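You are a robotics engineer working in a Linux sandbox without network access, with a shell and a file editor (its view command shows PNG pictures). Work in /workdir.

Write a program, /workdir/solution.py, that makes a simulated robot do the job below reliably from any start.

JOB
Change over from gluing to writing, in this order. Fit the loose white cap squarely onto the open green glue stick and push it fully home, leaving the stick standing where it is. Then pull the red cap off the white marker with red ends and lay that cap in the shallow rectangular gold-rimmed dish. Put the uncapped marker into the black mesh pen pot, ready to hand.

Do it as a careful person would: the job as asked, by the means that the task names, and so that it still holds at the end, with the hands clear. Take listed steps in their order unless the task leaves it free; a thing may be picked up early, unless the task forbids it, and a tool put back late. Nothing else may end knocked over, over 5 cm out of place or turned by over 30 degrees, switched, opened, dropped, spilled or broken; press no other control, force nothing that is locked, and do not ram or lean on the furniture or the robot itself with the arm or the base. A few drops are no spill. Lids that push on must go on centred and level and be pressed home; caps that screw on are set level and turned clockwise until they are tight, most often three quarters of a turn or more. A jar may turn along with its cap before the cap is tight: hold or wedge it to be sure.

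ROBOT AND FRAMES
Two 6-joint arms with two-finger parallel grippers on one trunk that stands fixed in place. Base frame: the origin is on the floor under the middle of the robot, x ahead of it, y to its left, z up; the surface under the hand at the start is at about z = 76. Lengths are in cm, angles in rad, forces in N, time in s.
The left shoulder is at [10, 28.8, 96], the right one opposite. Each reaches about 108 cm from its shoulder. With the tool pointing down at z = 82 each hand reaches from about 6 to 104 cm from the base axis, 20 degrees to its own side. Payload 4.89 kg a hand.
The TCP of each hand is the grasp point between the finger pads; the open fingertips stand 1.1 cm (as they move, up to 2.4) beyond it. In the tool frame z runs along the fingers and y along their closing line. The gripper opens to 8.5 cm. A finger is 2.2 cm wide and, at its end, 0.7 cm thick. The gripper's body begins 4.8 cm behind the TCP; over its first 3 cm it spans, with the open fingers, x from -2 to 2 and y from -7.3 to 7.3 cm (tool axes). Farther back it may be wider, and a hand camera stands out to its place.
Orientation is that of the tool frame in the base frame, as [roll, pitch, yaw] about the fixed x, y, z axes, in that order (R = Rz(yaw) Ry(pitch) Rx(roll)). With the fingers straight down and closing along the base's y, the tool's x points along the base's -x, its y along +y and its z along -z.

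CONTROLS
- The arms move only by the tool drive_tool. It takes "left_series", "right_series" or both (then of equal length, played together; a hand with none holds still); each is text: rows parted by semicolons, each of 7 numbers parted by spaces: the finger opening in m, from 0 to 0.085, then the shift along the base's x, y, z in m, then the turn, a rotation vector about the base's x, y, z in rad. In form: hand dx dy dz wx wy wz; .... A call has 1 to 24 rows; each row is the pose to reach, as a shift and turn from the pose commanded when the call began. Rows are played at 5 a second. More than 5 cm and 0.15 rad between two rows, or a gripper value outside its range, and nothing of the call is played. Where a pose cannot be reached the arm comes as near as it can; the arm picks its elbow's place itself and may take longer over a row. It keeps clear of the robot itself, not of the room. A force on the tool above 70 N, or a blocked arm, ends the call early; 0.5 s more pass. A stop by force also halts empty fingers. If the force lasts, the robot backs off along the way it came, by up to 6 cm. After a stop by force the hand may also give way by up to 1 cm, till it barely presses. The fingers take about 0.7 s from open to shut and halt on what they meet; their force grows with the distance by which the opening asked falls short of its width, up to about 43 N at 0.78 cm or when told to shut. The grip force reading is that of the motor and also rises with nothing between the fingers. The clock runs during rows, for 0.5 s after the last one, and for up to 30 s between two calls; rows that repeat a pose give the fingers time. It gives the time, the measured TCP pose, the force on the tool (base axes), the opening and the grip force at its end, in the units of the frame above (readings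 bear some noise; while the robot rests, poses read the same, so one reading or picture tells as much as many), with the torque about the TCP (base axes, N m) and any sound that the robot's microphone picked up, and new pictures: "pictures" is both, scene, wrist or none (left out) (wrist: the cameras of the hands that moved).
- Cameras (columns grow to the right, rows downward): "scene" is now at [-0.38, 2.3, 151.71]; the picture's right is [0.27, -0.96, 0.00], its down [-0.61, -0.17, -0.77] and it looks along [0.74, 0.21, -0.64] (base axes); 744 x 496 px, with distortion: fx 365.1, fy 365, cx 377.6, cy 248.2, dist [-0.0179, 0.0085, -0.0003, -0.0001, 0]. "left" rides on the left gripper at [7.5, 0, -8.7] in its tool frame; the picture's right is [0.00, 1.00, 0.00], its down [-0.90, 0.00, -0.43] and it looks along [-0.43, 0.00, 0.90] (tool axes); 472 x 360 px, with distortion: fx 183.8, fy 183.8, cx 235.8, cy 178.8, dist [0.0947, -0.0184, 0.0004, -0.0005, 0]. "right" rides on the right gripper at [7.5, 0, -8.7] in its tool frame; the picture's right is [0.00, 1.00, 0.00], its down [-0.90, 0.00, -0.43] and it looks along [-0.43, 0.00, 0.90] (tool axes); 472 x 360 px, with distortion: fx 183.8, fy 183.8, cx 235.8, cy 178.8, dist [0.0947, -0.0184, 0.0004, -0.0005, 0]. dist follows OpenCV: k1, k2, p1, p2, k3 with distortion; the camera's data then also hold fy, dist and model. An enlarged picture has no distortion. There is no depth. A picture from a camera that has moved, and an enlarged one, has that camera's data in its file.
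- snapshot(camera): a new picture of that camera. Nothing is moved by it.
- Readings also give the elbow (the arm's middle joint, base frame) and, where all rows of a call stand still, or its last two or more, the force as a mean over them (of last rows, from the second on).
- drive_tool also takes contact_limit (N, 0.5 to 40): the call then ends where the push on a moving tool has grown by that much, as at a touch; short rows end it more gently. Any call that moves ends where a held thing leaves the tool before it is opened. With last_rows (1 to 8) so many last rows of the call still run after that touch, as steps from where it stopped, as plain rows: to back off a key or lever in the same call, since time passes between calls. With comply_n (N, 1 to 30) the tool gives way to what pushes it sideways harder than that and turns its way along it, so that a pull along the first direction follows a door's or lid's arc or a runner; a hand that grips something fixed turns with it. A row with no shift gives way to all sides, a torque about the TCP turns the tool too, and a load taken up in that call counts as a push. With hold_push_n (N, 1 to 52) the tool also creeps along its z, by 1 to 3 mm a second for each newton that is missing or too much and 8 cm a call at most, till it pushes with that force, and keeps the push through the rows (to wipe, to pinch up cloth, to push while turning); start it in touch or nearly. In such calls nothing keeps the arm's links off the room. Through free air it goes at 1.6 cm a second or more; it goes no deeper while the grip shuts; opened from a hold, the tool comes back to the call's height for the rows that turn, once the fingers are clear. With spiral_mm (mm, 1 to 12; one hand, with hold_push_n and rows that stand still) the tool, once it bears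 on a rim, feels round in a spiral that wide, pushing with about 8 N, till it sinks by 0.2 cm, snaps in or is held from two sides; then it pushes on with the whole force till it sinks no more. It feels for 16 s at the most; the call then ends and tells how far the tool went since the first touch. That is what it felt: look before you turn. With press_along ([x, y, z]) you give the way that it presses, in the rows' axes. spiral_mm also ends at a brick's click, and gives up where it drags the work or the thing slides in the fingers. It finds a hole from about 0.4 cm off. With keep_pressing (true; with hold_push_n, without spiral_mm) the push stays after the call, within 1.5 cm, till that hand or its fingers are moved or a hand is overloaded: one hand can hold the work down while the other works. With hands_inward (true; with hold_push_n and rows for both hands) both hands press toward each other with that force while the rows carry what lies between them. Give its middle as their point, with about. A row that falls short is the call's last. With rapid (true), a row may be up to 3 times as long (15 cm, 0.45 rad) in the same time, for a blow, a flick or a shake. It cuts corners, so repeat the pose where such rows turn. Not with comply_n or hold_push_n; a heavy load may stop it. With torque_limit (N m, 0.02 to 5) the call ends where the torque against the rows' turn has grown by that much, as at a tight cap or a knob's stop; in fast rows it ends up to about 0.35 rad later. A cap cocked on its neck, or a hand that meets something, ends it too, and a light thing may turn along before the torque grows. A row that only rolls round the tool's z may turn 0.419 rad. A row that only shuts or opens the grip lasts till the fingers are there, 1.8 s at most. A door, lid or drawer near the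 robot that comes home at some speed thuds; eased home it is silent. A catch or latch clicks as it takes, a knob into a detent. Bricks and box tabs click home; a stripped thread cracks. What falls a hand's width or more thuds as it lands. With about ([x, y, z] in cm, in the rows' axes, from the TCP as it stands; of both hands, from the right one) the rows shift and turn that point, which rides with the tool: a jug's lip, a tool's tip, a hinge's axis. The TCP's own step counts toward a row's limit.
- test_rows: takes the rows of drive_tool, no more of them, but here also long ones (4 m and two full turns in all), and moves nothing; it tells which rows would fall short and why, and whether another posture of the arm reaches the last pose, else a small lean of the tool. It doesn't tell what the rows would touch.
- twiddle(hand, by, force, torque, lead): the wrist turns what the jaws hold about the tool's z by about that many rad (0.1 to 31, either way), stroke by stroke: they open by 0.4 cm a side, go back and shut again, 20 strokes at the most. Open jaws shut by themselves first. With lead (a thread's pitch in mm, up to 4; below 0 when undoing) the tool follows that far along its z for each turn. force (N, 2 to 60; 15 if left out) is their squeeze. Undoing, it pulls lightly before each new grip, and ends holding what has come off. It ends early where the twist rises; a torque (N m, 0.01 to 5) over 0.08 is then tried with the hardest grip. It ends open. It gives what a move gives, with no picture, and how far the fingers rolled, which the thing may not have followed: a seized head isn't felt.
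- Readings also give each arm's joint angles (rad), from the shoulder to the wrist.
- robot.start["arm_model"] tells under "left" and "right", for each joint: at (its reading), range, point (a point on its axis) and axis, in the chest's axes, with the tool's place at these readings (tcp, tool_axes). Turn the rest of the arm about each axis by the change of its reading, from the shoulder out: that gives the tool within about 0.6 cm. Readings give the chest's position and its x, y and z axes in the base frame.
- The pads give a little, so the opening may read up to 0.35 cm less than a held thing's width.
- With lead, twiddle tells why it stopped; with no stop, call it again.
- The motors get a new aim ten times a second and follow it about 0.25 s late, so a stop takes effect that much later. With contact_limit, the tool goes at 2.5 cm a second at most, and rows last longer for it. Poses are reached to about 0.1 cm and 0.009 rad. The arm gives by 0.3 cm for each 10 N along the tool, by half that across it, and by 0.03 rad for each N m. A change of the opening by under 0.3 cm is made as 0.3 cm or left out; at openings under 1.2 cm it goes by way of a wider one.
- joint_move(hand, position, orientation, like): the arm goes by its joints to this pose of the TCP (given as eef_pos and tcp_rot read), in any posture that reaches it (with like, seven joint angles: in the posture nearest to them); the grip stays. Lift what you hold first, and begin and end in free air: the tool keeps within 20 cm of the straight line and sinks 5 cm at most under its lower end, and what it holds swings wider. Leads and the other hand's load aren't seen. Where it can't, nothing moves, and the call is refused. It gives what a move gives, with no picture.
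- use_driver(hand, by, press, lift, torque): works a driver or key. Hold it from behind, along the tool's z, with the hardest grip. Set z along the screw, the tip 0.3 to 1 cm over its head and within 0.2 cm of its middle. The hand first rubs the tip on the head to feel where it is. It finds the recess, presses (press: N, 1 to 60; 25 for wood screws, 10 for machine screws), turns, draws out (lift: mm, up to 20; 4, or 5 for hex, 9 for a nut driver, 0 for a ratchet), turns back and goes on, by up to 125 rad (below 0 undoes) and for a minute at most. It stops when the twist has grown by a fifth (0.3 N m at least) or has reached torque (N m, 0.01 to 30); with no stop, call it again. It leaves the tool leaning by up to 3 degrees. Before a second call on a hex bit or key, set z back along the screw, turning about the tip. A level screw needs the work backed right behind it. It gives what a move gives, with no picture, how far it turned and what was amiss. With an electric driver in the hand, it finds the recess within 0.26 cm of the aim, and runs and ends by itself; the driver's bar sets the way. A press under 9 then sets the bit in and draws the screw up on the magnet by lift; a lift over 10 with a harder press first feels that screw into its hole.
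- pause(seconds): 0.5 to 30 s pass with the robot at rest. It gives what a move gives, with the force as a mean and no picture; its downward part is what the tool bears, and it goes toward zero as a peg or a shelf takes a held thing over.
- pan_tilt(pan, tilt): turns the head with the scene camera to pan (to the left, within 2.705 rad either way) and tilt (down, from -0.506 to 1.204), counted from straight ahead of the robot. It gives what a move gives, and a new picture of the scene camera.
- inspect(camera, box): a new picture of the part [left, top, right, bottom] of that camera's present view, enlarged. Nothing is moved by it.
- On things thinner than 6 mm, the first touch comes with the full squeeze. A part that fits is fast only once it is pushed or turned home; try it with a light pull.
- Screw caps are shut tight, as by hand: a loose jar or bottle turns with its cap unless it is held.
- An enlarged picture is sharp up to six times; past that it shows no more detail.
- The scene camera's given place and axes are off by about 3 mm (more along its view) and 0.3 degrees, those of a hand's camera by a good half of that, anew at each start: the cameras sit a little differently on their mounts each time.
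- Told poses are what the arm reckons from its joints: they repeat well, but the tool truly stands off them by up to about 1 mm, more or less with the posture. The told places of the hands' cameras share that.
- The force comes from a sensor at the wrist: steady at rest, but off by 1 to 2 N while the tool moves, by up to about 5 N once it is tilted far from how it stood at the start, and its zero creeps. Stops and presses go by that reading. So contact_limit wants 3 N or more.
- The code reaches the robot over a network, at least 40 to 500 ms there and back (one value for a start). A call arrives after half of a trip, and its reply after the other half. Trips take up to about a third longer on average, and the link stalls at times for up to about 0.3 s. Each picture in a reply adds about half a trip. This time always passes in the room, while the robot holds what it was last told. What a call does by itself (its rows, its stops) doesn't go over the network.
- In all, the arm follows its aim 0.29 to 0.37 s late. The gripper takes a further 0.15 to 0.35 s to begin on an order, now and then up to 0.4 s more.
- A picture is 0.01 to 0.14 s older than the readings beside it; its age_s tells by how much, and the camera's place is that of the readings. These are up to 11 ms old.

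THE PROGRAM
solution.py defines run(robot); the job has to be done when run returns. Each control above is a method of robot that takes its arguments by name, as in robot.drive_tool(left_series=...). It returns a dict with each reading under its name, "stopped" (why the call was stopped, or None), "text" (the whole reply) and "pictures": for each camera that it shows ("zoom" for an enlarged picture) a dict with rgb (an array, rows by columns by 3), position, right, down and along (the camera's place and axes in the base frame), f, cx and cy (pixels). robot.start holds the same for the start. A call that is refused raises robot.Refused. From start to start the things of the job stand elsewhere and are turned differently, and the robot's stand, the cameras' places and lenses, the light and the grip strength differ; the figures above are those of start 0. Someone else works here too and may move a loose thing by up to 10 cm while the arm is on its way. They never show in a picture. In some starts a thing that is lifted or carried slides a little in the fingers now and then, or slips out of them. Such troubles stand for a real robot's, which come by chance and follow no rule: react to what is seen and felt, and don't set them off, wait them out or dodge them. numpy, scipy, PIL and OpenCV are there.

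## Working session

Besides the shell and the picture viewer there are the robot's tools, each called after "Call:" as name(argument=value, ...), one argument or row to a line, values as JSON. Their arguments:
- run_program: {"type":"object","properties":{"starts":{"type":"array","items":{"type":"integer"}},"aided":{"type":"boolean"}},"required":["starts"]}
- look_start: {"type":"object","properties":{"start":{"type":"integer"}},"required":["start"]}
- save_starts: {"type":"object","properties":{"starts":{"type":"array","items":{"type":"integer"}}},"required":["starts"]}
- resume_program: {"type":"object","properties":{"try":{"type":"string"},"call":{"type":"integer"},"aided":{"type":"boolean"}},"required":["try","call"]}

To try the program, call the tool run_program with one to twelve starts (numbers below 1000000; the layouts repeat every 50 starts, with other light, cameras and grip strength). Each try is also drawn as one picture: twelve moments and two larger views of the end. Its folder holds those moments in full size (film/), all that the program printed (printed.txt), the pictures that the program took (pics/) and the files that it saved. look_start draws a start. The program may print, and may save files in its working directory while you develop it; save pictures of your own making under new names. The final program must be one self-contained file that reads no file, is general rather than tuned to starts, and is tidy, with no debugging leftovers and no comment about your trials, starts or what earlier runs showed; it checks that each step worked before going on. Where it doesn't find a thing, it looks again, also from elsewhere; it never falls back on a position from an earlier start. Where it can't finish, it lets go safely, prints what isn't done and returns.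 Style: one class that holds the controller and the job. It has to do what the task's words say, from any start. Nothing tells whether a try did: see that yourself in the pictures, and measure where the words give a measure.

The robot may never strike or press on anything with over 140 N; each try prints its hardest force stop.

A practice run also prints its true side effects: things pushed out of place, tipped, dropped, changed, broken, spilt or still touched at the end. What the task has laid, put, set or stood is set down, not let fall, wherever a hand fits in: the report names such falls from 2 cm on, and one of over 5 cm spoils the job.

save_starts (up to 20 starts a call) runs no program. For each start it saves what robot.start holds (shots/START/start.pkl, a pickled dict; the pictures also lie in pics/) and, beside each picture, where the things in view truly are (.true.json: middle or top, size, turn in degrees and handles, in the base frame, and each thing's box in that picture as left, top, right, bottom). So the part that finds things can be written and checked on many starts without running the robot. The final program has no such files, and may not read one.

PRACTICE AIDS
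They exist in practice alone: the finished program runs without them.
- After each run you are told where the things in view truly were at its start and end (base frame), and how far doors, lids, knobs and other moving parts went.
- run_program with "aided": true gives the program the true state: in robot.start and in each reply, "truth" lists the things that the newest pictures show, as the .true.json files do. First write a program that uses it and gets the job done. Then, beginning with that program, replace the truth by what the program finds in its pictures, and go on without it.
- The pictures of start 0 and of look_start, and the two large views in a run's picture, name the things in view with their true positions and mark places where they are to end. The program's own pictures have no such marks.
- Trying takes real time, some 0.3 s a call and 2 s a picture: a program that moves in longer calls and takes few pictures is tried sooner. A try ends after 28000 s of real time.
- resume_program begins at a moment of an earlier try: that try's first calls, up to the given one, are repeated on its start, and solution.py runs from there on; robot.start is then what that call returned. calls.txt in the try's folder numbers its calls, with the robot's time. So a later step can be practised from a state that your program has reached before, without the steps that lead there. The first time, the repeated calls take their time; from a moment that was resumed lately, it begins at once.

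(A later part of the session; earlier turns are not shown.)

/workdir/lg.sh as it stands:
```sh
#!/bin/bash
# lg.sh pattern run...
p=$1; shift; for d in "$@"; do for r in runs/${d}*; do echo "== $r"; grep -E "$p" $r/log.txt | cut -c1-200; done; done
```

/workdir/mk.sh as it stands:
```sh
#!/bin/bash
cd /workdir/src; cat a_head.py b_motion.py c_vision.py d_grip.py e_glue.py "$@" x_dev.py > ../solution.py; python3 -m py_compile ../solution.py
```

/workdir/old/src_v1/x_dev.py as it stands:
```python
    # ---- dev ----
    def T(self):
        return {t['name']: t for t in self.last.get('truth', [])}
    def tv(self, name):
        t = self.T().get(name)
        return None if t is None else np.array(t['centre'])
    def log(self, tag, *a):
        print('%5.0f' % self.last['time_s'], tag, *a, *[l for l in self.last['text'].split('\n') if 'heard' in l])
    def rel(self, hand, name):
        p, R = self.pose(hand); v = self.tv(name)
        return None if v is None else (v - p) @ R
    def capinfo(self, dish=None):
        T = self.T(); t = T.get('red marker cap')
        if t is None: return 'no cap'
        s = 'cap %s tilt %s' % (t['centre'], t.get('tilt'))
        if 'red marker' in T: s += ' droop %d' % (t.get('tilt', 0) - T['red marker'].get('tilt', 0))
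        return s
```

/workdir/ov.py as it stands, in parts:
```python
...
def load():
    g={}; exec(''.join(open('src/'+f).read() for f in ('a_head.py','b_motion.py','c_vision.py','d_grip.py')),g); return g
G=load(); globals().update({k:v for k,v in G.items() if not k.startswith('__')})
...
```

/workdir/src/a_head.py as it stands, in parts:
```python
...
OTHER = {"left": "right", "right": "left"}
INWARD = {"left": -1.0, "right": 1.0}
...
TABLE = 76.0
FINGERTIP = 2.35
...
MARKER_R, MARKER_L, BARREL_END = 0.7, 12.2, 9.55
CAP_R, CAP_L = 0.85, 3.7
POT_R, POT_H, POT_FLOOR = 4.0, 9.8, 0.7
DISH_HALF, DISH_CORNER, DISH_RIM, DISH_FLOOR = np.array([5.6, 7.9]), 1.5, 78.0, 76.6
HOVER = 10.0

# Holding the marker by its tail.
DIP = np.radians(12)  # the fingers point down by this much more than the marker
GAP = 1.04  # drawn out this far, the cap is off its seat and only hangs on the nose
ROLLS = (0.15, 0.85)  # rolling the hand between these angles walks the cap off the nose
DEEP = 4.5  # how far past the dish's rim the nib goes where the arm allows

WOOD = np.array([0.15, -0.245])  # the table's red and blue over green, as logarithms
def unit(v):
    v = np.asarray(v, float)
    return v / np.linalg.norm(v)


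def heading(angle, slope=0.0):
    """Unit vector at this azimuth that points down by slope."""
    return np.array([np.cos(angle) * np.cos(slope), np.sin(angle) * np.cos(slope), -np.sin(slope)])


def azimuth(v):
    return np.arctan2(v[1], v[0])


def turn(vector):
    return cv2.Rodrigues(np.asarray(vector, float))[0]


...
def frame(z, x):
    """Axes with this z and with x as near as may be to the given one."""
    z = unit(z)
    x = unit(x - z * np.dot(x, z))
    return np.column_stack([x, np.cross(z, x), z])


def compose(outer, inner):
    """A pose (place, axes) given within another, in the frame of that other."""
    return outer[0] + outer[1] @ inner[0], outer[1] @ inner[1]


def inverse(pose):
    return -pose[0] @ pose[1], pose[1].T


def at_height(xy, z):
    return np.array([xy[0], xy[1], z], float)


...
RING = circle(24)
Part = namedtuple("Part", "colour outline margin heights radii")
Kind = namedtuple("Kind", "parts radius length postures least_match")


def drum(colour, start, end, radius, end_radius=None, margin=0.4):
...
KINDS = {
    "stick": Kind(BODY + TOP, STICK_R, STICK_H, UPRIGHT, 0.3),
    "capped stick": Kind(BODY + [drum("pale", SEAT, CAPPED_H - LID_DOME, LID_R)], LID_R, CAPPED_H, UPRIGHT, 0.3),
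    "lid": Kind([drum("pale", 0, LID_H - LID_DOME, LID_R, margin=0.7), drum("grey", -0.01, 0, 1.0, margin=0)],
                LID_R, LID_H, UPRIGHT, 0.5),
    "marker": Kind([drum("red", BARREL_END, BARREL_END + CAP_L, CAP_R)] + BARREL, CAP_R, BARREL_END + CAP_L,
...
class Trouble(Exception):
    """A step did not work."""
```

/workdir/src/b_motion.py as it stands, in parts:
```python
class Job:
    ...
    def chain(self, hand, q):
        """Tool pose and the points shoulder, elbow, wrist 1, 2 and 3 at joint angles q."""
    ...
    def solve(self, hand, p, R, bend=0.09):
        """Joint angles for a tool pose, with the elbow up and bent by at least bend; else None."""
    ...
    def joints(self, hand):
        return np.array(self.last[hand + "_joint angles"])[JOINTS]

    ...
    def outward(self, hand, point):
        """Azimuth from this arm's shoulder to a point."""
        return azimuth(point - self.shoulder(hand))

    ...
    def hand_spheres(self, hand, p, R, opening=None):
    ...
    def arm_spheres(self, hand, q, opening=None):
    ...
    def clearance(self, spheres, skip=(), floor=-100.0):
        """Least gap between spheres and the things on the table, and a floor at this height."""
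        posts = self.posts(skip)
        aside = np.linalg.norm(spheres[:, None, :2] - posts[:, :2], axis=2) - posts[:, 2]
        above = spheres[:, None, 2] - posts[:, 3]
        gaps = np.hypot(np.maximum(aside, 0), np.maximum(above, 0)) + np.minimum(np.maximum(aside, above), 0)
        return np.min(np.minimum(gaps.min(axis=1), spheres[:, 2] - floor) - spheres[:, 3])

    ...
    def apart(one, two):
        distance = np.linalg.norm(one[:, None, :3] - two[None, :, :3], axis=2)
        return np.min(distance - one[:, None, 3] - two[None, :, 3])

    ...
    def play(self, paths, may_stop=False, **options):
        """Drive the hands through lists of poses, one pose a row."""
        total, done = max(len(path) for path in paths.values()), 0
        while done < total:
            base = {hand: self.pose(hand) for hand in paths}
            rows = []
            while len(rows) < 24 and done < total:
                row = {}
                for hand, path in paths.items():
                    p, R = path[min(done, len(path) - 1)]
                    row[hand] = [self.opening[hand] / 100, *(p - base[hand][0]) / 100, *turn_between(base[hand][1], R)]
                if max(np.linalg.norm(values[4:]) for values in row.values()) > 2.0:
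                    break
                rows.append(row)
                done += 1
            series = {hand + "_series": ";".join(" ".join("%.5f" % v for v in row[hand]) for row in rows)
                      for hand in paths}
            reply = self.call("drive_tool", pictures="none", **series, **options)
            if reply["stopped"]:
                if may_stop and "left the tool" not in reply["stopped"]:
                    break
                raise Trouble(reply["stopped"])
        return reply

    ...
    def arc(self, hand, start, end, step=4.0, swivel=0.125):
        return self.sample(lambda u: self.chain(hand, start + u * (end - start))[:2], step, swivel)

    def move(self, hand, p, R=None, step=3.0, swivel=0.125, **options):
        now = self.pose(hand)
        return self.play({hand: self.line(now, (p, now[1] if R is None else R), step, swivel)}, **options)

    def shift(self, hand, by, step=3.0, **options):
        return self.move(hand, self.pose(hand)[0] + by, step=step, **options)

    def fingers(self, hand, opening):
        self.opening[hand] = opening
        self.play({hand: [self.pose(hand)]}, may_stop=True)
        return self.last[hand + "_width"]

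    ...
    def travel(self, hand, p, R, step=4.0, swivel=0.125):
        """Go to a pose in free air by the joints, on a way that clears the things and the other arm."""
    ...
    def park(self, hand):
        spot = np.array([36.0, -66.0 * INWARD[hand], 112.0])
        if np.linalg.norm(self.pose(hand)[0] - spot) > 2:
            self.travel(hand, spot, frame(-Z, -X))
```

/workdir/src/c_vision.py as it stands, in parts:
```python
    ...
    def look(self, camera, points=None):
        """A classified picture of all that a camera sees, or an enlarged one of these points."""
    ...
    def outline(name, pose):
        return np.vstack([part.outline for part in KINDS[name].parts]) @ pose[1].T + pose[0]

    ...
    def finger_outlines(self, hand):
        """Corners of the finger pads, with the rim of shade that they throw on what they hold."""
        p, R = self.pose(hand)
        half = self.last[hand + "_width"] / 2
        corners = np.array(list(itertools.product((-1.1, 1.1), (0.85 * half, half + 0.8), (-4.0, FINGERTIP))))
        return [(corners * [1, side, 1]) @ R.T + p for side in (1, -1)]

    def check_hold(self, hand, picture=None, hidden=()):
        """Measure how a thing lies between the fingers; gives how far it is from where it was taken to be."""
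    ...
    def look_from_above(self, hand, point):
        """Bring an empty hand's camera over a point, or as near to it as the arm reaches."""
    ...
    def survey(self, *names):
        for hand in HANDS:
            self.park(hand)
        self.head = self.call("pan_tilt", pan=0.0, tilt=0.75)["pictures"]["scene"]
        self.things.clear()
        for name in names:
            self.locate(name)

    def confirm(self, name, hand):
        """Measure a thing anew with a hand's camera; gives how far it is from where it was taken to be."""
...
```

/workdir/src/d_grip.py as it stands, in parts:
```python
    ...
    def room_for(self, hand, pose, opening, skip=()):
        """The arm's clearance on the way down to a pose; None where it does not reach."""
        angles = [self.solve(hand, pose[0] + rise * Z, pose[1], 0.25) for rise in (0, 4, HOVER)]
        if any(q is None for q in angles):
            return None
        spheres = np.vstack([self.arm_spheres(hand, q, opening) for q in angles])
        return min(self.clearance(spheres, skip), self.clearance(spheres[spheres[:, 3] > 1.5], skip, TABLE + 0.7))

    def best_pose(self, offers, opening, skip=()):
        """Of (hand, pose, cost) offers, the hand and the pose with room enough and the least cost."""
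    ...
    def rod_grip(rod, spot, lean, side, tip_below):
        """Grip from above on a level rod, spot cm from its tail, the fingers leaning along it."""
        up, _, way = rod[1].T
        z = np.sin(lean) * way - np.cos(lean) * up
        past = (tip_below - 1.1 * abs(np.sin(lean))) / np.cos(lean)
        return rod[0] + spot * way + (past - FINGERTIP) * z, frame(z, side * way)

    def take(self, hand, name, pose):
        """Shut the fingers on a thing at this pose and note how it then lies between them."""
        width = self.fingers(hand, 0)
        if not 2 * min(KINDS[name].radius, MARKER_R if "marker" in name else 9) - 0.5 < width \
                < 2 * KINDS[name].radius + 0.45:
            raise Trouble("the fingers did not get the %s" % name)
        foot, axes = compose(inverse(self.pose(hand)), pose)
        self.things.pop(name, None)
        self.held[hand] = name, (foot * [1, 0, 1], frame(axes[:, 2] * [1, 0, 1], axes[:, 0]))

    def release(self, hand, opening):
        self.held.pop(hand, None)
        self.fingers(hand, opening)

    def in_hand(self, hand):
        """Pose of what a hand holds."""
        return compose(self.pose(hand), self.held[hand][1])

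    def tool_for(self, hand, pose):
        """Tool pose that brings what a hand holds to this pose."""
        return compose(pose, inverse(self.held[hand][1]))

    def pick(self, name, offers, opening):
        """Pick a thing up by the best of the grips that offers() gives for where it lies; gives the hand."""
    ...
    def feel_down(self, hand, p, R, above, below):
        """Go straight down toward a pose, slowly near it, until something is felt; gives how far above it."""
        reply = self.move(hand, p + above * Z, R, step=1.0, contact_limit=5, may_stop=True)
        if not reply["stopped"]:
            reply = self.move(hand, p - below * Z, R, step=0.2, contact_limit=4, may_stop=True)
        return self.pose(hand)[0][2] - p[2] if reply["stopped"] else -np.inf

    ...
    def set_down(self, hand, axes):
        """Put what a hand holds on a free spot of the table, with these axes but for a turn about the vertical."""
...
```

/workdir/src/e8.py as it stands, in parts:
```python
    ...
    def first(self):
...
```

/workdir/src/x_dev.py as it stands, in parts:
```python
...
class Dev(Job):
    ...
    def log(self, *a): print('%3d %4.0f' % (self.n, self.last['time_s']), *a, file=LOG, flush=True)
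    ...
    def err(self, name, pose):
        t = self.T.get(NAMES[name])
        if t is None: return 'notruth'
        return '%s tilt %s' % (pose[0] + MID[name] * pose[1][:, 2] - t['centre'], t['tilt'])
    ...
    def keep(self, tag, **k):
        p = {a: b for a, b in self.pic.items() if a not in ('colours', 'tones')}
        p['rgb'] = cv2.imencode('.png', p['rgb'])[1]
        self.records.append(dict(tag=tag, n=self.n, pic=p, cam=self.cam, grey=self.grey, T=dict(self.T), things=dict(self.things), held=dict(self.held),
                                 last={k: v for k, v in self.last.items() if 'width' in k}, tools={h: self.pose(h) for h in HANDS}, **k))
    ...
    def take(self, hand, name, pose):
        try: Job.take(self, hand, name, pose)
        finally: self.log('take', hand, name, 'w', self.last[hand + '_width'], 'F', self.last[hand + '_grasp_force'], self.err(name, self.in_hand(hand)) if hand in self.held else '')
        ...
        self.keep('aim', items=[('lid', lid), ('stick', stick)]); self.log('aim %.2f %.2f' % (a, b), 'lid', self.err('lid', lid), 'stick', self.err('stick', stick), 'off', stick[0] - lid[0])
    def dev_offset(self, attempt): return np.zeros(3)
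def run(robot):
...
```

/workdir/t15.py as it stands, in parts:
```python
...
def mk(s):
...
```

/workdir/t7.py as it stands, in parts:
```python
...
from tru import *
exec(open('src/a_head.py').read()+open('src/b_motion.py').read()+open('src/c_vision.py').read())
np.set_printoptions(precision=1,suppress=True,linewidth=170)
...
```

```bash
cd /workdir && cp -r src old/src_v2 && python3 - <<'EOF'
import re
p='src/a_head.py'; s=open(p).read()
s=s.replace("HOVER = 10.0\n","CLUTTER = 78.6  # the flat things on the craft mat are no higher than this\nHOVER = 12.0\n")
s=s.replace('''DEEP = 4.5  # how far past the dish's rim the nib goes where the arm allows
''','''DEEP = 4.0  # how far past the dish's rim the nib goes where the arm allows
HIGH, LOW = 79.45, 78.75  # heights of the nib that lift the cap's mouth off the dish's rim, and rest it there
''')
s=s.replace('''Kind = namedtuple("Kind", "parts radius length postures least_match")
''','''Kind = namedtuple("Kind", "parts radius length postures least_match")
Lane = namedtuple("Lane", "hand nib entry pitch")
''')
open(p,'w').write(s)
p='src/d_grip.py'; s=open(p).read()
s=s.replace('''        width = self.fingers(hand, 0)
        if not 2 * min(KINDS[name].radius, MARKER_R if "marker" in name else 9) - 0.5 < width \\
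                < 2 * KINDS[name].radius + 0.45:
''','''        if not -0.7 < self.fingers(hand, 0) - 2 * KINDS[name].radius < 0.45:
''')
open(p,'w').write(s)
p='src/b_motion.py'; s=open(p).read()
s=s.replace('''            if reply["stopped"]:
                if may_stop and "left the tool" not in reply["stopped"]:
                    break
                raise Trouble(reply["stopped"])
''','''            for hand, (name, _) in list(self.held.items()):
                if reply[hand + "_width"] < 0.6 or "(%s hand): the held thing left" % hand in (reply["stopped"] or ""):
                    del self.held[hand]
                    raise Trouble("the %s slipped out of the fingers" % name)
            if reply["stopped"]:
                if may_stop:
                    break
                raise Trouble(reply["stopped"])
''')
open(p,'w').write(s)
p='src/c_vision.py'; s=open(p).read()
s+='''
    def look_closely(self, name):
        hand = "left" if self.things[name][0][1] > -8 else "right"
        self.look_from_above(hand, self.things[name][0])
        self.confirm(name, hand)
'''
open(p,'w').write(s)
EOF
cat > src/f_marker.py <<'EOF'

    # ---- the marker, from hand to hand ----

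    def marker_grips(self, name, wanted):
        """Grips from above on the lying marker, those of the wanted hand first."""
        spots = np.arange(5, KINDS[name].length - 1 if name == "marker" else BARREL_END - 1, 0.5)
        for hand, spot, lean, side in itertools.product(HANDS, spots, (0, -0.35, -0.7, 0.35, 0.7), (1, -1)):
            cost = 0.08 * abs(spot - 6.5) + max(-lean, 4 * lean) + 0.5 * (side < 0) + 6 * (hand != wanted)
            yield hand, self.rod_grip(self.things[name], spot, lean, side, MARKER_R - 0.1), cost

    def meeting(self, tail_hand, visits):
        """A level pose for the marker in free air, where each hand reaches these poses in the marker's frame."""
        for z, x, y, angle in itertools.product((93, 99, 105), (56, 62, 50), (-6, 0, -12), (0.8, 1.1, 0.5)):
            marker = np.array([x, y * INWARD[tail_hand], z]), frame(heading(angle * INWARD[tail_hand]), Z)
            angles = [[self.solve(hand, *compose(marker, visit), 0.3) for visit in visits[hand]] for hand in HANDS]
            if all(q is not None and abs(q[5]) < 2.98 for q in angles[0] + angles[1]):
                arms = [np.vstack([self.arm_spheres(hand, q, 3.4) for q in qs]) for hand, qs in zip(HANDS, angles)]
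                if (self.clearance(np.vstack(arms), floor=TABLE + 3) > 3
                        and self.apart(*(arm[arm[:, 3] > 1.5] for arm in arms)) > 1):
                    return marker
        raise Trouble("there is no place for the hands to meet")

    def hand_over(self, giver, tail_hand, grip, *later):
        """Pass the marker to the other hand, which takes this grip; the giver is to reach the later ones."""
        taker, name = OTHER[giver], self.held[giver][0]
        away = compose(grip, (-6 * Z, np.eye(3)))
        self.check_hold(giver)
        marker = self.meeting(tail_hand, {giver: [inverse(self.held[giver][1]), *later], taker: [grip, away]})
        self.log('meeting', marker[0], marker[1][:, 2])
        self.travel(giver, *self.tool_for(giver, marker))
        if self.check_hold(giver) > 0.5:
            self.move(giver, *self.tool_for(giver, marker))
        self.opening[taker] = 3.4
        self.travel(taker, *compose(self.in_hand(giver), away))
        for _ in range(3):
            self.move(taker, *compose(self.in_hand(giver), grip), step=1.5)
            self.take(taker, name, self.in_hand(giver))
            self.check_hold(taker, hidden=self.finger_outlines(giver))
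            if np.linalg.norm(self.held[taker][1][0] - inverse(grip)[0]) < (0.2 if taker == tail_hand else 0.7):
                break
            self.held[giver] = name, compose(inverse(self.pose(giver)), self.in_hand(taker))
            self.release(taker, 3.4)
        else:
            raise Trouble("the %s hand gets no good hold of the marker" % taker)
        self.release(giver, 3.4)

    @staticmethod
    def tail_grip(bite):
        """Grip on the marker's last bite cm, in its own frame, with the fingers nearly along it."""
        R = turn(-DIP * Y)
        return bite * Z - R @ [0.3, 0, FINGERTIP], R

    def take_by_tail(self, name, hand, bite):
        """Bring the lying marker into this hand, by way of the other one; gives that one's grip on the cap."""
        for _ in range(3):
            giver = self.pick(name, lambda: self.marker_grips(name, OTHER[hand]), 3.4)
            axes = self.held[giver][1][1]
            if giver != hand and axes[2, 2] < 0.2:
                cap_grip = self.rod_grip((np.zeros(3), np.eye(3)), 11.5, 0, np.sign(axes[0, 2]), CAP_R)
                self.hand_over(giver, hand, self.tail_grip(bite), cap_grip)
                return cap_grip
            self.set_down(giver, frame(X, Z))
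        raise Trouble("the marker cannot be brought into the %s hand" % hand)

    def gap(self, holder):
        """How far the cap in one hand is drawn off the marker in the other."""
        (tail, axes), (mouth, _) = self.in_hand(holder), self.in_hand(OTHER[holder])
        return (mouth - tail) @ axes[:, 2] - BARREL_END

    def pull_cap(self, holder, cap_grip):
        """Pull the cap off with the free hand, and leave it hanging on the marker's nose."""
        puller = OTHER[holder]
        self.check_hold(holder, hidden=self.finger_outlines(puller))
        marker = self.in_hand(holder)
        way = marker[1][:, 2]
        self.move(puller, *compose(marker, cap_grip), step=2.0)
        self.take(puller, "cap", compose(marker, (BARREL_END * Z, np.eye(3))))
        self.held[holder] = "bare marker", self.held[holder][1]
        self.dev_gap(holder, 'before')
        self.heard = ""
        self.shift(puller, 0.9 * way, step=0.3)
        if "pop" not in self.heard:
            raise Trouble("the cap did not come off")
        for _ in range(4):
            if abs(GAP - self.gap(holder)) < 0.025:
                break
            self.shift(puller, (GAP - self.gap(holder)) * way)
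        self.dev_gap(holder, 'after')
        self.release(puller, 3.6)
        self.shift(puller, 5 * Z)
        self.park(puller)

    # ---- the dish ----

    def reach(self, lane, depth, height, roll=ROLLS[0], aside=0.0):
        """Joint angles that bring the nib this far past the dish's rim or as near as may be, and that depth."""
        entry = lane.entry + aside * INWARD[lane.hand] * Y
        bearing = self.outward(lane.hand, entry)
        z = heading(bearing + 0.06 * roll * INWARD[lane.hand], lane.pitch)
        R = turn(-INWARD[lane.hand] * roll * z) @ frame(z, Z)
        for less in np.arange(0, 14, 0.04):
            nib = at_height(entry + (depth - less) * heading(bearing), height)
            q = self.solve(lane.hand, nib - R @ lane.nib, R, 0.06)
            if q is not None:
                return q, depth - less
        raise Trouble("the dish is out of reach")

    def lane(self, hand, marker):
        """The flattest clear way into the dish's near corner for a marker held so, and how deep it leads."""
        centre, axes = self.things["dish"]
        corner = axes[:, :2] @ (np.sign([-axes[0, 0], -INWARD[hand] * axes[1, 1]]) * (DISH_HALF - [0, 1.8]))
        for pitch in np.radians(np.arange(27, 44)):
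            lane = Lane(hand, marker[0] + MARKER_L * marker[1][:, 2], centre + corner, pitch)
            rolled, depth = self.reach(lane, DEEP, HIGH, ROLLS[1])
            angles = [rolled] + [self.reach(lane, far, LOW)[0] for far in (DEEP, depth - 2)]
            spheres = np.vstack([self.arm_spheres(hand, q, 1.4) for q in angles])
            if self.clearance(spheres[spheres[:, 3] > 1.5], ["dish", "marker", "bare marker", "cap"], CLUTTER) > 0.6:
                return lane, depth
        return lane, -np.inf

    def choose_hold(self):
        """The hand and the bite on the marker's tail that reach into the dish best."""
        offers = [(self.lane(hand, inverse(self.tail_grip(bite)))[1], bite, hand)
                  for hand in HANDS for bite in (0.6, 1.2, 1.8)]
        self.log('offers', [(round(d, 1), b, h[0]) for d, b, h in offers])
        depth, bite, hand = max(offers)
        if depth < 0.3:
            raise Trouble("the dish is out of reach")
        return hand, bite

    def glide(self, hand, *goals, step=0.5):
        """Go through these joint angles."""
        starts = [self.joints(hand), *goals]
        self.play({hand: [pose for a, b in zip(starts, goals) for pose in self.arc(hand, a, b, step)]})

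    def hanging_cap(self, hand):
        return compose(self.in_hand(hand), ((BARREL_END + GAP) * Z - 0.1 * X, turn(-0.19 * Y)))

    def lay_cap(self, hand):
        lane, _ = self.lane(hand, self.held[hand][1])
        self.travel(hand, *self.chain(hand, self.reach(lane, -1, 83.2, aside=2)[0])[:2], step=3.0, swivel=0.1)
        self.check_hold(hand, hidden=[self.outline("cap", self.hanging_cap(hand))])
        self.confirm("dish", hand)
        lane, depth = self.lane(hand, self.held[hand][1])
        self.log('lane', np.degrees(lane.pitch), depth, lane.entry, lane.nib)
        self.lane_now = lane
        if depth < 0.3:
            raise Trouble("the dish is out of reach")
        level, rolled = (self.reach(lane, depth, HIGH, roll)[0] for roll in ROLLS)
        self.glide(hand, self.reach(lane, depth, HIGH + 2)[0], level, step=1.0)
        self.dev_state(lane, 'there', True)
        for i in range(5):
            self.glide(hand, rolled, level, step=4.0)
            self.dev_state(lane, 'roll', i in (1, 4))
        far = self.reach(lane, DEEP, LOW)[1]
        for _ in range(4):
            for depth, height in ((far, HIGH), (far, LOW), (far - 0.6, LOW), (far - 0.6, HIGH)):
                self.glide(hand, self.reach(lane, depth, height)[0])
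                self.dev_state(lane, 'ratchet')
        self.glide(hand, self.reach(lane, far - 0.6, HIGH + 2)[0], step=1.0)
        for aside in (-2, 6):
            self.glide(hand, self.reach(lane, -1, 83.2, aside=aside)[0], step=1.5)
            self.dev_state(lane, 'view', True)

    def uncap_marker(self):
        self.survey(self.stick, "pot", "dish", "marker")
        for name in (self.stick, "pot", "dish"):
            self.look_closely(name)
        hand, bite = self.choose_hold()
        self.pull_cap(hand, self.take_by_tail("marker", hand, bite))
        self.lay_cap(hand)

    # ---- the pen pot ----

    def pot_offers(self, hand):
        """Tool poses that stand the held marker in the pot, clear of its rim."""
        floor, down = self.things["pot"][0] + POT_FLOOR * Z, np.sign(self.held[hand][1][1][2, 2])
        for slope, way, spin in itertools.product((0.15, 0.32, 0.5), RING[::2], RING[::2]):
            up = unit(Z + slope * way)
            marker = floor - 4.5 * slope * way + (down > 0) * MARKER_L * up, frame(-down * up, spin)
            pose = self.tool_for(hand, marker)
            if self.solve(hand, *pose, 0.25) is not None:
                spheres = self.hand_spheres(hand, *pose, 3.0)
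                x, y, z = (spheres[:, :3] - self.things["pot"][0]).T
                gap = np.min(np.hypot(np.hypot(x, y) - POT_R, np.maximum(z - POT_H, 0)) - spheres[:, 3])
                if gap > 0.5:
                    yield hand, pose, max(0, 1.5 - gap) + slope

    def stow_marker(self):
        (hand,) = self.held
        if not any(self.room_for(hand, pose, 3.0, ["pot"]) for _, pose, _ in self.pot_offers(hand)):
            self.hand_over(hand, hand, self.rod_grip((np.zeros(3), np.eye(3)), 7.7, -0.9, -1, 0.6))
            self.shift(hand, -6 * self.pose(hand)[1][:, 2])
            self.park(hand)
            hand = OTHER[hand]
        for _ in range(4):
            _, (p, R) = self.best_pose(self.pot_offers(hand), 3.0, ["pot"])
            self.travel(hand, p + HOVER * Z, R)
            if max(self.check_hold(hand), self.confirm("pot", hand)) < 0.6:
                break
        _, (p, R) = self.best_pose(self.pot_offers(hand), 3.0, ["pot"])
        self.travel(hand, p + HOVER * Z, R)
        height = self.feel_down(hand, p, R, 1.5, 0.8)
        self.log('pot floor %.2f' % height, R[:, 2])
        if height > 1.5:
            raise Trouble("the marker met something on the way into the pot")
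        self.release(hand, 3.0)
        self.shift(hand, HOVER * Z, step=2.0)
        self.look_closely("pot")
EOF
cat > src/t_mk.py <<'EOF'
    def run(self):
        self.stick = "stick"
        self.uncap_marker()
        self.stow_marker()
        for hand in HANDS: self.park(hand)
EOF
python3 - <<'EOF'
p='/workdir/src/x_dev.py'; s=open(p).read()
s=s.replace("    def dev_offset(","""    def dev_gap(self, holder, tag):
        a = OTHER[holder]; cap, mk = self.in_hand(a), self.in_hand(holder)
        pic = self.look(a, np.vstack([self.outline('cap', cap), self.outline('cap', (cap[0] - 3 * cap[1][:, 2], cap[1]))]))
        self.keep('gap', items=[('cap', cap), ('bare marker', mk)], holder=holder, told=self.gap(holder))
        t = self.T; d = np.array(t['red marker cap']['centre']) - t['red marker']['centre'] if 'red marker cap' in t and 'red marker' in t else np.zeros(3)
        self.log('gap', tag, 'told %.2f' % self.gap(holder), 'true %.2f' % (np.linalg.norm(d) - 5.3), 'w', self.last[a + '_width'], self.last[holder + '_width'])
    def dev_state(self, lane, tag, picture=False):
        h = lane.hand; p, R = self.pose(h); nib = p + R @ lane.nib
        if picture:
            self.look(h, np.vstack([at_height(lane.entry, 78) + 2 * X + 4 * RING, nib + 2 * RING])); self.keep('state', lane=tuple(lane), items=[('bare marker', self.in_hand(h))])
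        d = self.T.get('gold-rimmed dish'); c = self.T.get('red marker cap'); m = self.T.get('red marker')
        f = lambda v: '(%.1f %.1f %.2f)' % (v[0] - d['centre'][0] + 5.6, (v[1] - d['centre'][1]) * INWARD[h] + 7.9, v[2])
        self.log(tag, 'nib', f(nib), 'cap', c and (f(c['centre']), c['tilt'], c['yaw']), self.err('bare marker', self.in_hand(h)) if picture else '')
    def dev_offset(""")
open(p,'w').write(s)
p='/workdir/mk.sh'; s=open(p).read().replace('e_glue.py','e_glue.py f_marker.py'); open(p,'w').write(s)
p='/workdir/ov.py'; s=open(p).read().replace("'d_grip.py')","'d_grip.py','e_glue.py','f_marker.py')"); open(p,'w').write(s)
EOF
cat > t16.py <<'EOF'
from t15 import *
import time
for s in range(40):
    j=mk(s); j.log=lambda *a: None; t=time.time()
    try: hand,bite=j.choose_hold()
    except Trouble as e: print(s,e); continue
    A=OTHER[hand]; offers=list(j.marker_grips('marker',A))
    g,pose=j.best_pose(offers,3.4,['marker']); mkp=j.things.pop('marker')
    j.held[g]=('marker',compose(inverse(pose),mkp)); ax=j.held[g][1][1]
    cg=j.rod_grip((np.zeros(3),np.eye(3)),11.5,0,np.sign(ax[0,2]),CAP_R); grip=j.tail_grip(bite)
    try: m=j.meeting(hand,{g:[inverse(j.held[g][1]),cg],hand:[grip,compose(grip,(-6*Z,np.eye(3)))]}); m=(m[0],round(azimuth(m[1][:,2]),1))
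    except Trouble as e: m=e
    out=[s,hand,bite,g,j.held[g][1][0],'lean %.2f'%ax[2,2],m]
    j.held={hand:('bare marker',inverse(grip))}
    ok=[o for o in j.pot_offers(hand) if (j.room_for(hand,o[1],3.0,['pot']) or 0)>0.1]
    out.append('pot %d'%len(ok))
    if not ok:
        g2=j.rod_grip((np.zeros(3),np.eye(3)),7.7,-0.9,-1,0.6)
        try: m=j.meeting(hand,{hand:[grip],A:[g2,compose(g2,(-6*Z,np.eye(3)))]}); m=(m[0],round(azimuth(m[1][:,2]),1))
        except Trouble as e: m=e
        j.held={A:('bare marker',inverse(g2))}
        ok=[o for o in j.pot_offers(A) if (j.room_for(A,o[1],3.0,['pot']) or 0)>0.1]; out+=[m,len(ok)]
    print(*out,'%.1fs'%(time.time()-t))
EOF
python3 t16.py
```

```text
0 right 1.8 left [-6.5   0.    1.75] lean 0.00 (array([56., -6., 93.]), np.float64(1.1)) pot 159 0.4s
1 left 0.6 right [-6.5   0.    1.75] lean 0.00 (array([56.,  6., 93.]), np.float64(-0.8)) pot 0 (array([56.,  6., 93.]), np.float64(-0.8)) 60 0.3s
2 left 1.8 right [-6.5   0.    1.75] lean 0.00 (array([56.,  6., 93.]), np.float64(-1.1)) pot 0 (array([56.,  6., 93.]), np.float64(-1.1)) 59 0.3s
3 right 1.8 left [-6.5   0.    1.75] lean 0.00 (array([56., -6., 93.]), np.float64(1.1)) pot 164 0.4s
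4 left 1.8 right [6.5  0.   1.75] lean 0.00 (array([56.,  6., 93.]), np.float64(-1.1)) pot 2 0.2s
5 right 1.8 left [-6.5   0.    1.75] lean 0.00 (array([56., -6., 93.]), np.float64(1.1)) pot 161 0.4s
6 right 0.6 left [-6.5   0.    1.75] lean 0.00 (array([56., -6., 93.]), np.float64(0.8)) pot 418 0.8s
7 left 1.8 right [-6.5   0.    1.75] lean 0.00 (array([56.,  6., 93.]), np.float64(-1.1)) pot 3 0.2s
8 right 0.6 left [-6.5   0.    1.75] lean 0.00 (array([56., -6., 93.]), np.float64(0.8)) pot 381 0.8s
9 left 1.8 right [-6.5   0.    1.75] lean 0.00 (array([56.,  6., 93.]), np.float64(-1.1)) pot 0 (array([56.,  6., 93.]), np.float64(-1.1)) 59 0.3s
10 left 0.6 right [-6.5   0.    1.75] lean 0.00 (array([56.,  6., 93.]), np.float64(-0.8)) pot 0 (array([56.,  6., 93.]), np.float64(-0.8)) 45 0.6s
11 the dish is out of reach
12 right 0.6 left [-6.5   0.    1.75] lean 0.00 (array([56., -6., 93.]), np.float64(0.8)) pot 393 1.2s
13 right 0.6 left [-6.5   0.    1.75] lean 0.00 (array([56., -6., 93.]), np.float64(0.8)) pot 412 1.2s
14 left 0.6 right [-6.5   0.    1.75] lean 0.00 (array([56.,  6., 93.]), np.float64(-0.8)) pot 151 0.7s
15 right 1.8 left [-8.    0.    1.75] lean 0.00 (array([56., -6., 93.]), np.float64(1.1)) pot 164 0.4s
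16 right 1.8 left [-6.5   0.    1.75] lean 0.00 (array([56., -6., 93.]), np.float64(1.1)) pot 157 0.4s
17 left 0.6 right [-6.5   0.    1.75] lean 0.00 (array([56.,  6., 93.]), np.float64(-0.8)) pot 326 0.6s
18 right 1.8 left [-6.5   0.    1.75] lean 0.00 (array([56., -6., 93.]), np.float64(1.1)) pot 166 0.4s
19 left 0.6 right [-6.5   0.    1.75] lean 0.00 (array([56.,  6., 93.]), np.float64(-0.8)) pot 0 (array([56.,  6., 93.]), np.float64(-0.8)) 59 0.5s
20 right 0.6 left [-6.5   0.    1.75] lean 0.00 (array([56., -6., 93.]), np.float64(0.8)) pot 366 0.8s
21 left 0.6 right [-6.5   0.    1.75] lean 0.00 (array([56.,  6., 93.]), np.float64(-0.8)) pot 0 (array([56.,  6., 93.]), np.float64(-0.8)) 59 0.3s
22 left 0.6 right [-6.5   0.    1.75] lean 0.00 (array([56.,  6., 93.]), np.float64(-0.8)) pot 298 0.7s
23 right 1.8 left [-6.5   0.    1.75] lean 0.00 (array([56., -6., 93.]), np.float64(1.1)) pot 157 0.4s
24 right 1.8 left [-6.5   0.    1.75] lean 0.00 (array([ 56., -12.,  93.]), np.float64(0.8)) pot 162 0.4s
25 right 1.8 left [-6.5   0.    1.75] lean 0.00 (array([56., -6., 93.]), np.float64(1.1)) pot 166 0.4s
26 the dish is out of reach
27 right 1.8 left [-6.    0.    1.75] lean 0.00 (array([56., -6., 93.]), np.float64(1.1)) pot 159 0.4s
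28 right 0.6 left [-9.    0.    1.75] lean 0.00 (array([56., -6., 93.]), np.float64(0.8)) pot 384 0.9s
29 left 1.8 right [-6.5   0.    1.75] lean 0.00 (array([56.,  6., 93.]), np.float64(-1.1)) pot 16 0.2s
30 left 0.6 right [-7.    0.    1.75] lean 0.00 (array([56.,  6., 93.]), np.float64(-0.8)) pot 36 0.4s
31 left 1.8 right [-6.5   0.    1.75] lean 0.00 (array([56.,  6., 93.]), np.float64(-1.1)) pot 57 0.3s
32 left 1.8 right [-6.5   0.    1.75] lean 0.00 (array([56.,  6., 93.]), np.float64(-1.1)) pot 106 0.3s
33 right 0.6 left [-5.    0.    1.75] lean 0.00 (array([56., -6., 93.]), np.float64(0.8)) pot 415 0.9s
34 left 0.6 right [-6.5   0.    1.75] lean 0.00 (array([56.,  6., 93.]), np.float64(-0.8)) pot 169 0.6s
35 right 1.8 left [-6.5   0.    1.75] lean 0.00 (array([56., -6., 93.]), np.float64(1.1)) pot 164 0.4s
36 left 1.8 right [-5.    0.    1.75] lean 0.00 (array([56.,  6., 93.]), np.float64(-1.1)) pot 3 0.2s
37 right 0.6 left [-6.5   0.    1.75] lean 0.00 (array([56., -6., 93.]), np.float64(0.8)) pot 413 0.7s
38 right 1.8 left [-10.33   0.     5.88] lean -0.34 (array([56., -6., 93.]), np.float64(1.1)) pot 166 0.4s
39 left 0.6 right [-6.5   0.    1.75] lean 0.00 (array([56.,  6., 93.]), np.float64(-0.8)) pot 296 0.6s
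```

```bash
cd /workdir && ./mk.sh t_mk.py
```

```text
(no output)
```

Call:
run_program(
  starts=[0,17],
  aided=true,
)

```text
start 0: the program crashed; ended at 87 s after 45 calls; force stops 0; side effects: red marker is still touched; picture: runs/027_start0/film.png
truly, at the start (base frame, cm): glue stick middle [52.3, 33.2, 80.1], turned -137.0 degrees; red marker middle [60.1, 9.1, 76.8], turned 0.0 degrees; gold-rimmed dish middle [115.8, 0.7, 77.1], turned -90.0 degrees; pen pot middle [73.7, -23.0, 80.9], turned 25.0 degrees; glue stick cap middle [62.0, 27.0, 77.3], turned -90.0 degrees
truly, at the end (base frame, cm): glue stick middle [52.3, 33.2, 80.1], turned -137.0 degrees; red marker middle [58.8, -0.4, 93.2], turned -24.0 degrees; gold-rimmed dish middle [115.8, 0.7, 77.1], turned -90.0 degrees; pen pot middle [73.7, -23.0, 80.9], turned 25.0 degrees; red marker cap middle [61.1, 4.3, 93.3], turned -24.0 degrees; gold button middle [82.8, -8.9, 76.8], turned -56.0 degrees; gold button middle [83.1, -6.9, 76.8], turned -73.0 degrees; gold button middle [83.5, -4.9, 76.8], turned -90.0 degrees; gold button middle [83.6, -7.0, 77.4], turned 97.0 degrees; gold button middle [83.5, -8.0, 77.1], turned 63.0 degrees; gold button middle [83.9, -6.0, 77.1], turned 46.0 degrees; gold button middle [84.6, -8.1, 76.8], turned -22.0 degrees; glue stick cap middle [62.0, 27.0, 77.3], turned -90.0 degrees; gold button middle [86.2, -6.5, 77.1], turned 80.0 degrees; clear charm box middle [86.5, -7.9, 77.6], turned -102.0 degrees; gold button middle [87.0, -5.7, 76.8], turned -5.0 degrees
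truly, parts that move: trimmer rail turns from 0 (shut) to 100 (open) degrees: -0 at the start, -0 to -0 on the way, -0 at the end; tape runner cover turns from 0 (shut) to 105 (open) degrees: -0 at the start, -0 to -0 on the way, -0 at the end; swing-out ruler turns from 0 (shut) to 90 (open) degrees: 0 at the start, 0 to 0 on the way, 0 at the end; width stop slides from 0 (shut) to 90 (open) mm: 0 at the start, 0 to 0 on the way, 0 at the end
Traceback (most recent call last):
  File "solution.py", line 1183, in run
    try: j.run()
         ~~~~~^^
  File "solution.py", line 1117, in run
    self.uncap_marker()
    ~~~~~~~~~~~~~~~~~^^
  File "solution.py", line 1075, in uncap_marker
    self.pull_cap(hand, self.take_by_tail("marker", hand, bite))
                        ~~~~~~~~~~~~~~~~~^^^^^^^^^^^^^^^^^^^^^^
  File "solution.py", line 965, in take_by_tail
    self.hand_over(giver, hand, self.tail_grip(bite), cap_grip)
    ~~~~~~~~~~~~~~^^^^^^^^^^^^^^^^^^^^^^^^^^^^^^^^^^^^^^^^^^^^^
  File "solution.py", line 949, in hand_over
    raise Trouble("the %s hand gets no good hold of the marker" % taker)
<run_path>.Trouble: the right hand gets no good hold of the marker

start 17: the program crashed; ended at 52 s after 27 calls; force stops 0; side effects: none; picture: runs/027_start17/film.png
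truly, at the start (base frame, cm): glue stick middle [63.6, 3.0, 80.1], turned -95.0 degrees; red marker middle [70.1, 9.1, 76.8], turned 0.0 degrees; gold-rimmed dish middle [125.8, 0.7, 77.1], turned -90.0 degrees; pen pot middle [67.8, -5.5, 80.9], turned -70.0 degrees; glue stick cap middle [72.0, 27.0, 77.3], turned -90.0 degrees; red marker cap middle [70.2, 14.4, 76.8], turned 0.0 degrees
truly, at the end (base frame, cm): glue stick middle [63.6, 3.0, 80.1], turned -95.0 degrees; red marker middle [70.1, 9.1, 76.8], turned 0.0 degrees; gold-rimmed dish middle [125.8, 0.7, 77.1], turned -90.0 degrees; pen pot middle [67.8, -5.5, 80.9], turned -70.0 degrees; red marker cap middle [70.2, 14.4, 76.8], turned 0.0 degrees; glue stick cap middle [72.0, 27.0, 77.3], turned -90.0 degrees; gold button middle [93.5, -4.9, 76.8], turned -90.0 degrees; gold button middle [93.1, -6.9, 76.8], turned -73.0 degrees; gold button middle [93.9, -6.0, 77.1], turned 46.0 degrees; gold button middle [93.6, -7.0, 77.4], turned 97.0 degrees; gold button middle [93.5, -8.0, 77.1], turned 63.0 degrees; gold button middle [92.8, -8.9, 76.8], turned -56.0 degrees; gold button middle [95.0, -6.1, 76.8], turned -39.0 degrees; trimmer rail middle [99.3, 0.8, 77.8], turned to -0.0 degrees (shut 0.0, open 100.0); gold button middle [94.6, -8.1, 76.8], turned -22.0 degrees; gold button middle [96.2, -6.5, 77.1], turned 80.0 degrees
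truly, parts that move: trimmer rail turns from 0 (shut) to 100 (open) degrees: -0 at the start, -0 to -0 on the way, -0 at the end; swing-out ruler turns from 0 (shut) to 90 (open) degrees: 0 at the start, 0 to 0 on the way, 0 at the end; width stop slides from 0 (shut) to 90 (open) mm: 0 at the start, 0 to 0 on the way, 0 at the end
Traceback (most recent call last):
  File "solution.py", line 1183, in run
    try: j.run()
         ~~~~~^^
  File "solution.py", line 1117, in run
    self.uncap_marker()
    ~~~~~~~~~~~~~~~~~^^
  File "solution.py", line 1075, in uncap_marker
    self.pull_cap(hand, self.take_by_tail("marker", hand, bite))
                        ~~~~~~~~~~~~~~~~~^^^^^^^^^^^^^^^^^^^^^^
  File "solution.py", line 961, in take_by_tail
    giver = self.pick(name, lambda: self.marker_grips(name, OTHER[hand]), 3.4)
  File "solution.py", line 761, in pick
    self.confirm(other, hand)
    ~~~~~~~~~~~~^^^^^^^^^^^^^
  File "solution.py", line 691, in confirm
    raise Trouble("the %s is no longer where it was" % name)
<run_path>.Trouble: the stick is no longer where it was
```

```bash
cd /workdir && sed -i 's/^    try: j.run()$/    try: j.run()\n    except Exception as e:\n        import traceback; j.log(traceback.format_exc()); print("EXC", e)/' src/x_dev.py && ./lg.sh . 027; python3 ov.py 3 472 027_start0:$(grep -E " hold " runs/027_start0/log.txt | awk '{print $1}' | paste -sd,) 027_start17:$(grep -E "measure stick right" runs/027_start17/log.txt | awk '{print $1}' | paste -sd,)
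```

```text
== runs/027_start0
  5    9 measure stick scene q 0.88 s 108 z [0. 0. 1.]  [-0.14 -0.57  0.05] tilt 0
  7    9 measure pot scene q 0.61 s 0 z [0. 0. 1.]  [ 0.07 -0.42  0.  ] tilt 0
  9    9 measure dish scene q 0.77 s 0 z [0. 0. 1.]  [ 0.05 -0.5   0.  ] tilt 0
 11    9 measure marker scene q 0.79 s 116 z [0.03 1.   0.  ]  [ 0.   -0.56 -0.05] tilt 89
 13   17 measure stick left q 0.83 s 112 z [0. 0. 1.]  [ 0.13 -0.05  0.05] tilt 0
 16   25 measure pot right q 0.70 s 0 z [0. 0. 1.]  [-0.01 -0.23  0.  ] tilt 0
 20   38 measure dish left q 0.87 s 0 z [0. 0. 1.]  [ 0.26 -0.02  0.  ] tilt 0
 20   38 offers [(np.float64(4.0), 0.6, 'l'), (np.float64(4.0), 1.2, 'l'), (np.float64(4.0), 1.8, 'l'), (np.float64(4.0), 0.6, 'r'), (np.float64(4.0), 1.2, 'r'), (np.float64(4.0), 1.8, 'r')]
 24   48 measure marker left q 0.82 s 112 z [0.02 1.   0.  ]  [ 0.2  -0.11 -0.05] tilt 89
 27   58 take left marker w 1.39 F 42.9 [ 0.06 -0.1  -0.05] tilt 89
 29   60 hold left marker moved 0.36 q 0.64 s 52 [-6.56  0.    1.9 ] ang 89.0 err [-0.   -0.16 -0.2 ] tilt 89
 29   60 meeting [56. -6. 93.] [ 0.45  0.89 -0.  ]
 31   63 hold left marker moved 0.12 q 0.62 s 39 [-6.49  0.    1.99] ang 89.5 err [-0.07 -0.07 -0.28] tilt 89
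 35   74 take right marker w 1.39 F 42.7 [-0.03 -0.07 -0.23] tilt 89
 36   74 hold right marker moved 1.12 q 0.57 s 45 [-0.35  0.    1.64] ang 15.0 err [ 0.39  0.76 -0.44] tilt 89
 39   80 take right marker w 1.39 F 42.6 [ 0.46  0.73 -0.43] tilt 89
 40   80 hold right marker moved 0.45 q 0.55 s 51 [-0.36  0.    0.92] ang 13.8 err [ 0.59  0.99 -0.53] tilt 89
 43   84 take right marker w 1.36 F 42.4 [ 0.62  0.97 -0.52] tilt 89
 44   84 hold right marker moved 0.45 q 0.63 s 49 [0.33 0.   0.28] ang 9.8 err [ 0.54  0.8  -0.38] tilt 89
 45   86 cpu 3
== runs/027_start17
  5    9 measure stick scene q 0.85 s 84 z [0. 0. 1.]  [ 0.14 -0.08  0.05] tilt 0
  7    9 measure pot scene q 0.74 s 0 z [0. 0. 1.]  [ -4.3  -57.86   0.  ] tilt 0
  9    9 measure dish scene q 0.76 s 0 z [0. 0. 1.]  [ 0.05 -0.04  0.  ] tilt 0
 11    9 measure marker scene q 0.83 s 73 z [0.02 1.   0.  ]  [ 0.16 -0.22 -0.05] tilt 89
 13   17 measure stick left q 0.86 s 114 z [0. 0. 1.]  [-0.04  0.03  0.05] tilt 0
 16   25 measure pot right q 0.51 s 0 z [0. 0. 1.]  [ -5.   -58.53   0.  ] tilt 0
 20   36 measure dish left q 0.78 s 0 z [0. 0. 1.]  [-0.08  0.07  0.  ] tilt 0
 20   36 offers [(np.float64(1.7), 0.6, 'l'), (np.float64(1.1), 1.2, 'l'), (np.float64(0.5), 1.8, 'l'), (np.float64(1.2), 0.6, 'r'), (np.float64(0.6), 1.2, 'r'), (np.float64(-0.0), 1.8, 'r')]
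 25   51 measure stick right q 0.26 s 76 z [0. 0. 1.] REJECT [-0.06 -0.05  0.05] tilt 0
 27   51 measure stick right q 0.28 s 76 z [0. 0. 1.] REJECT [-0.07 -0.05  0.05] tilt 0
 27   51 cpu 3
027_start17 25 stick [-0.06 -0.05  0.05]
027_start17 27 stick [-0.07 -0.05  0.05]
```

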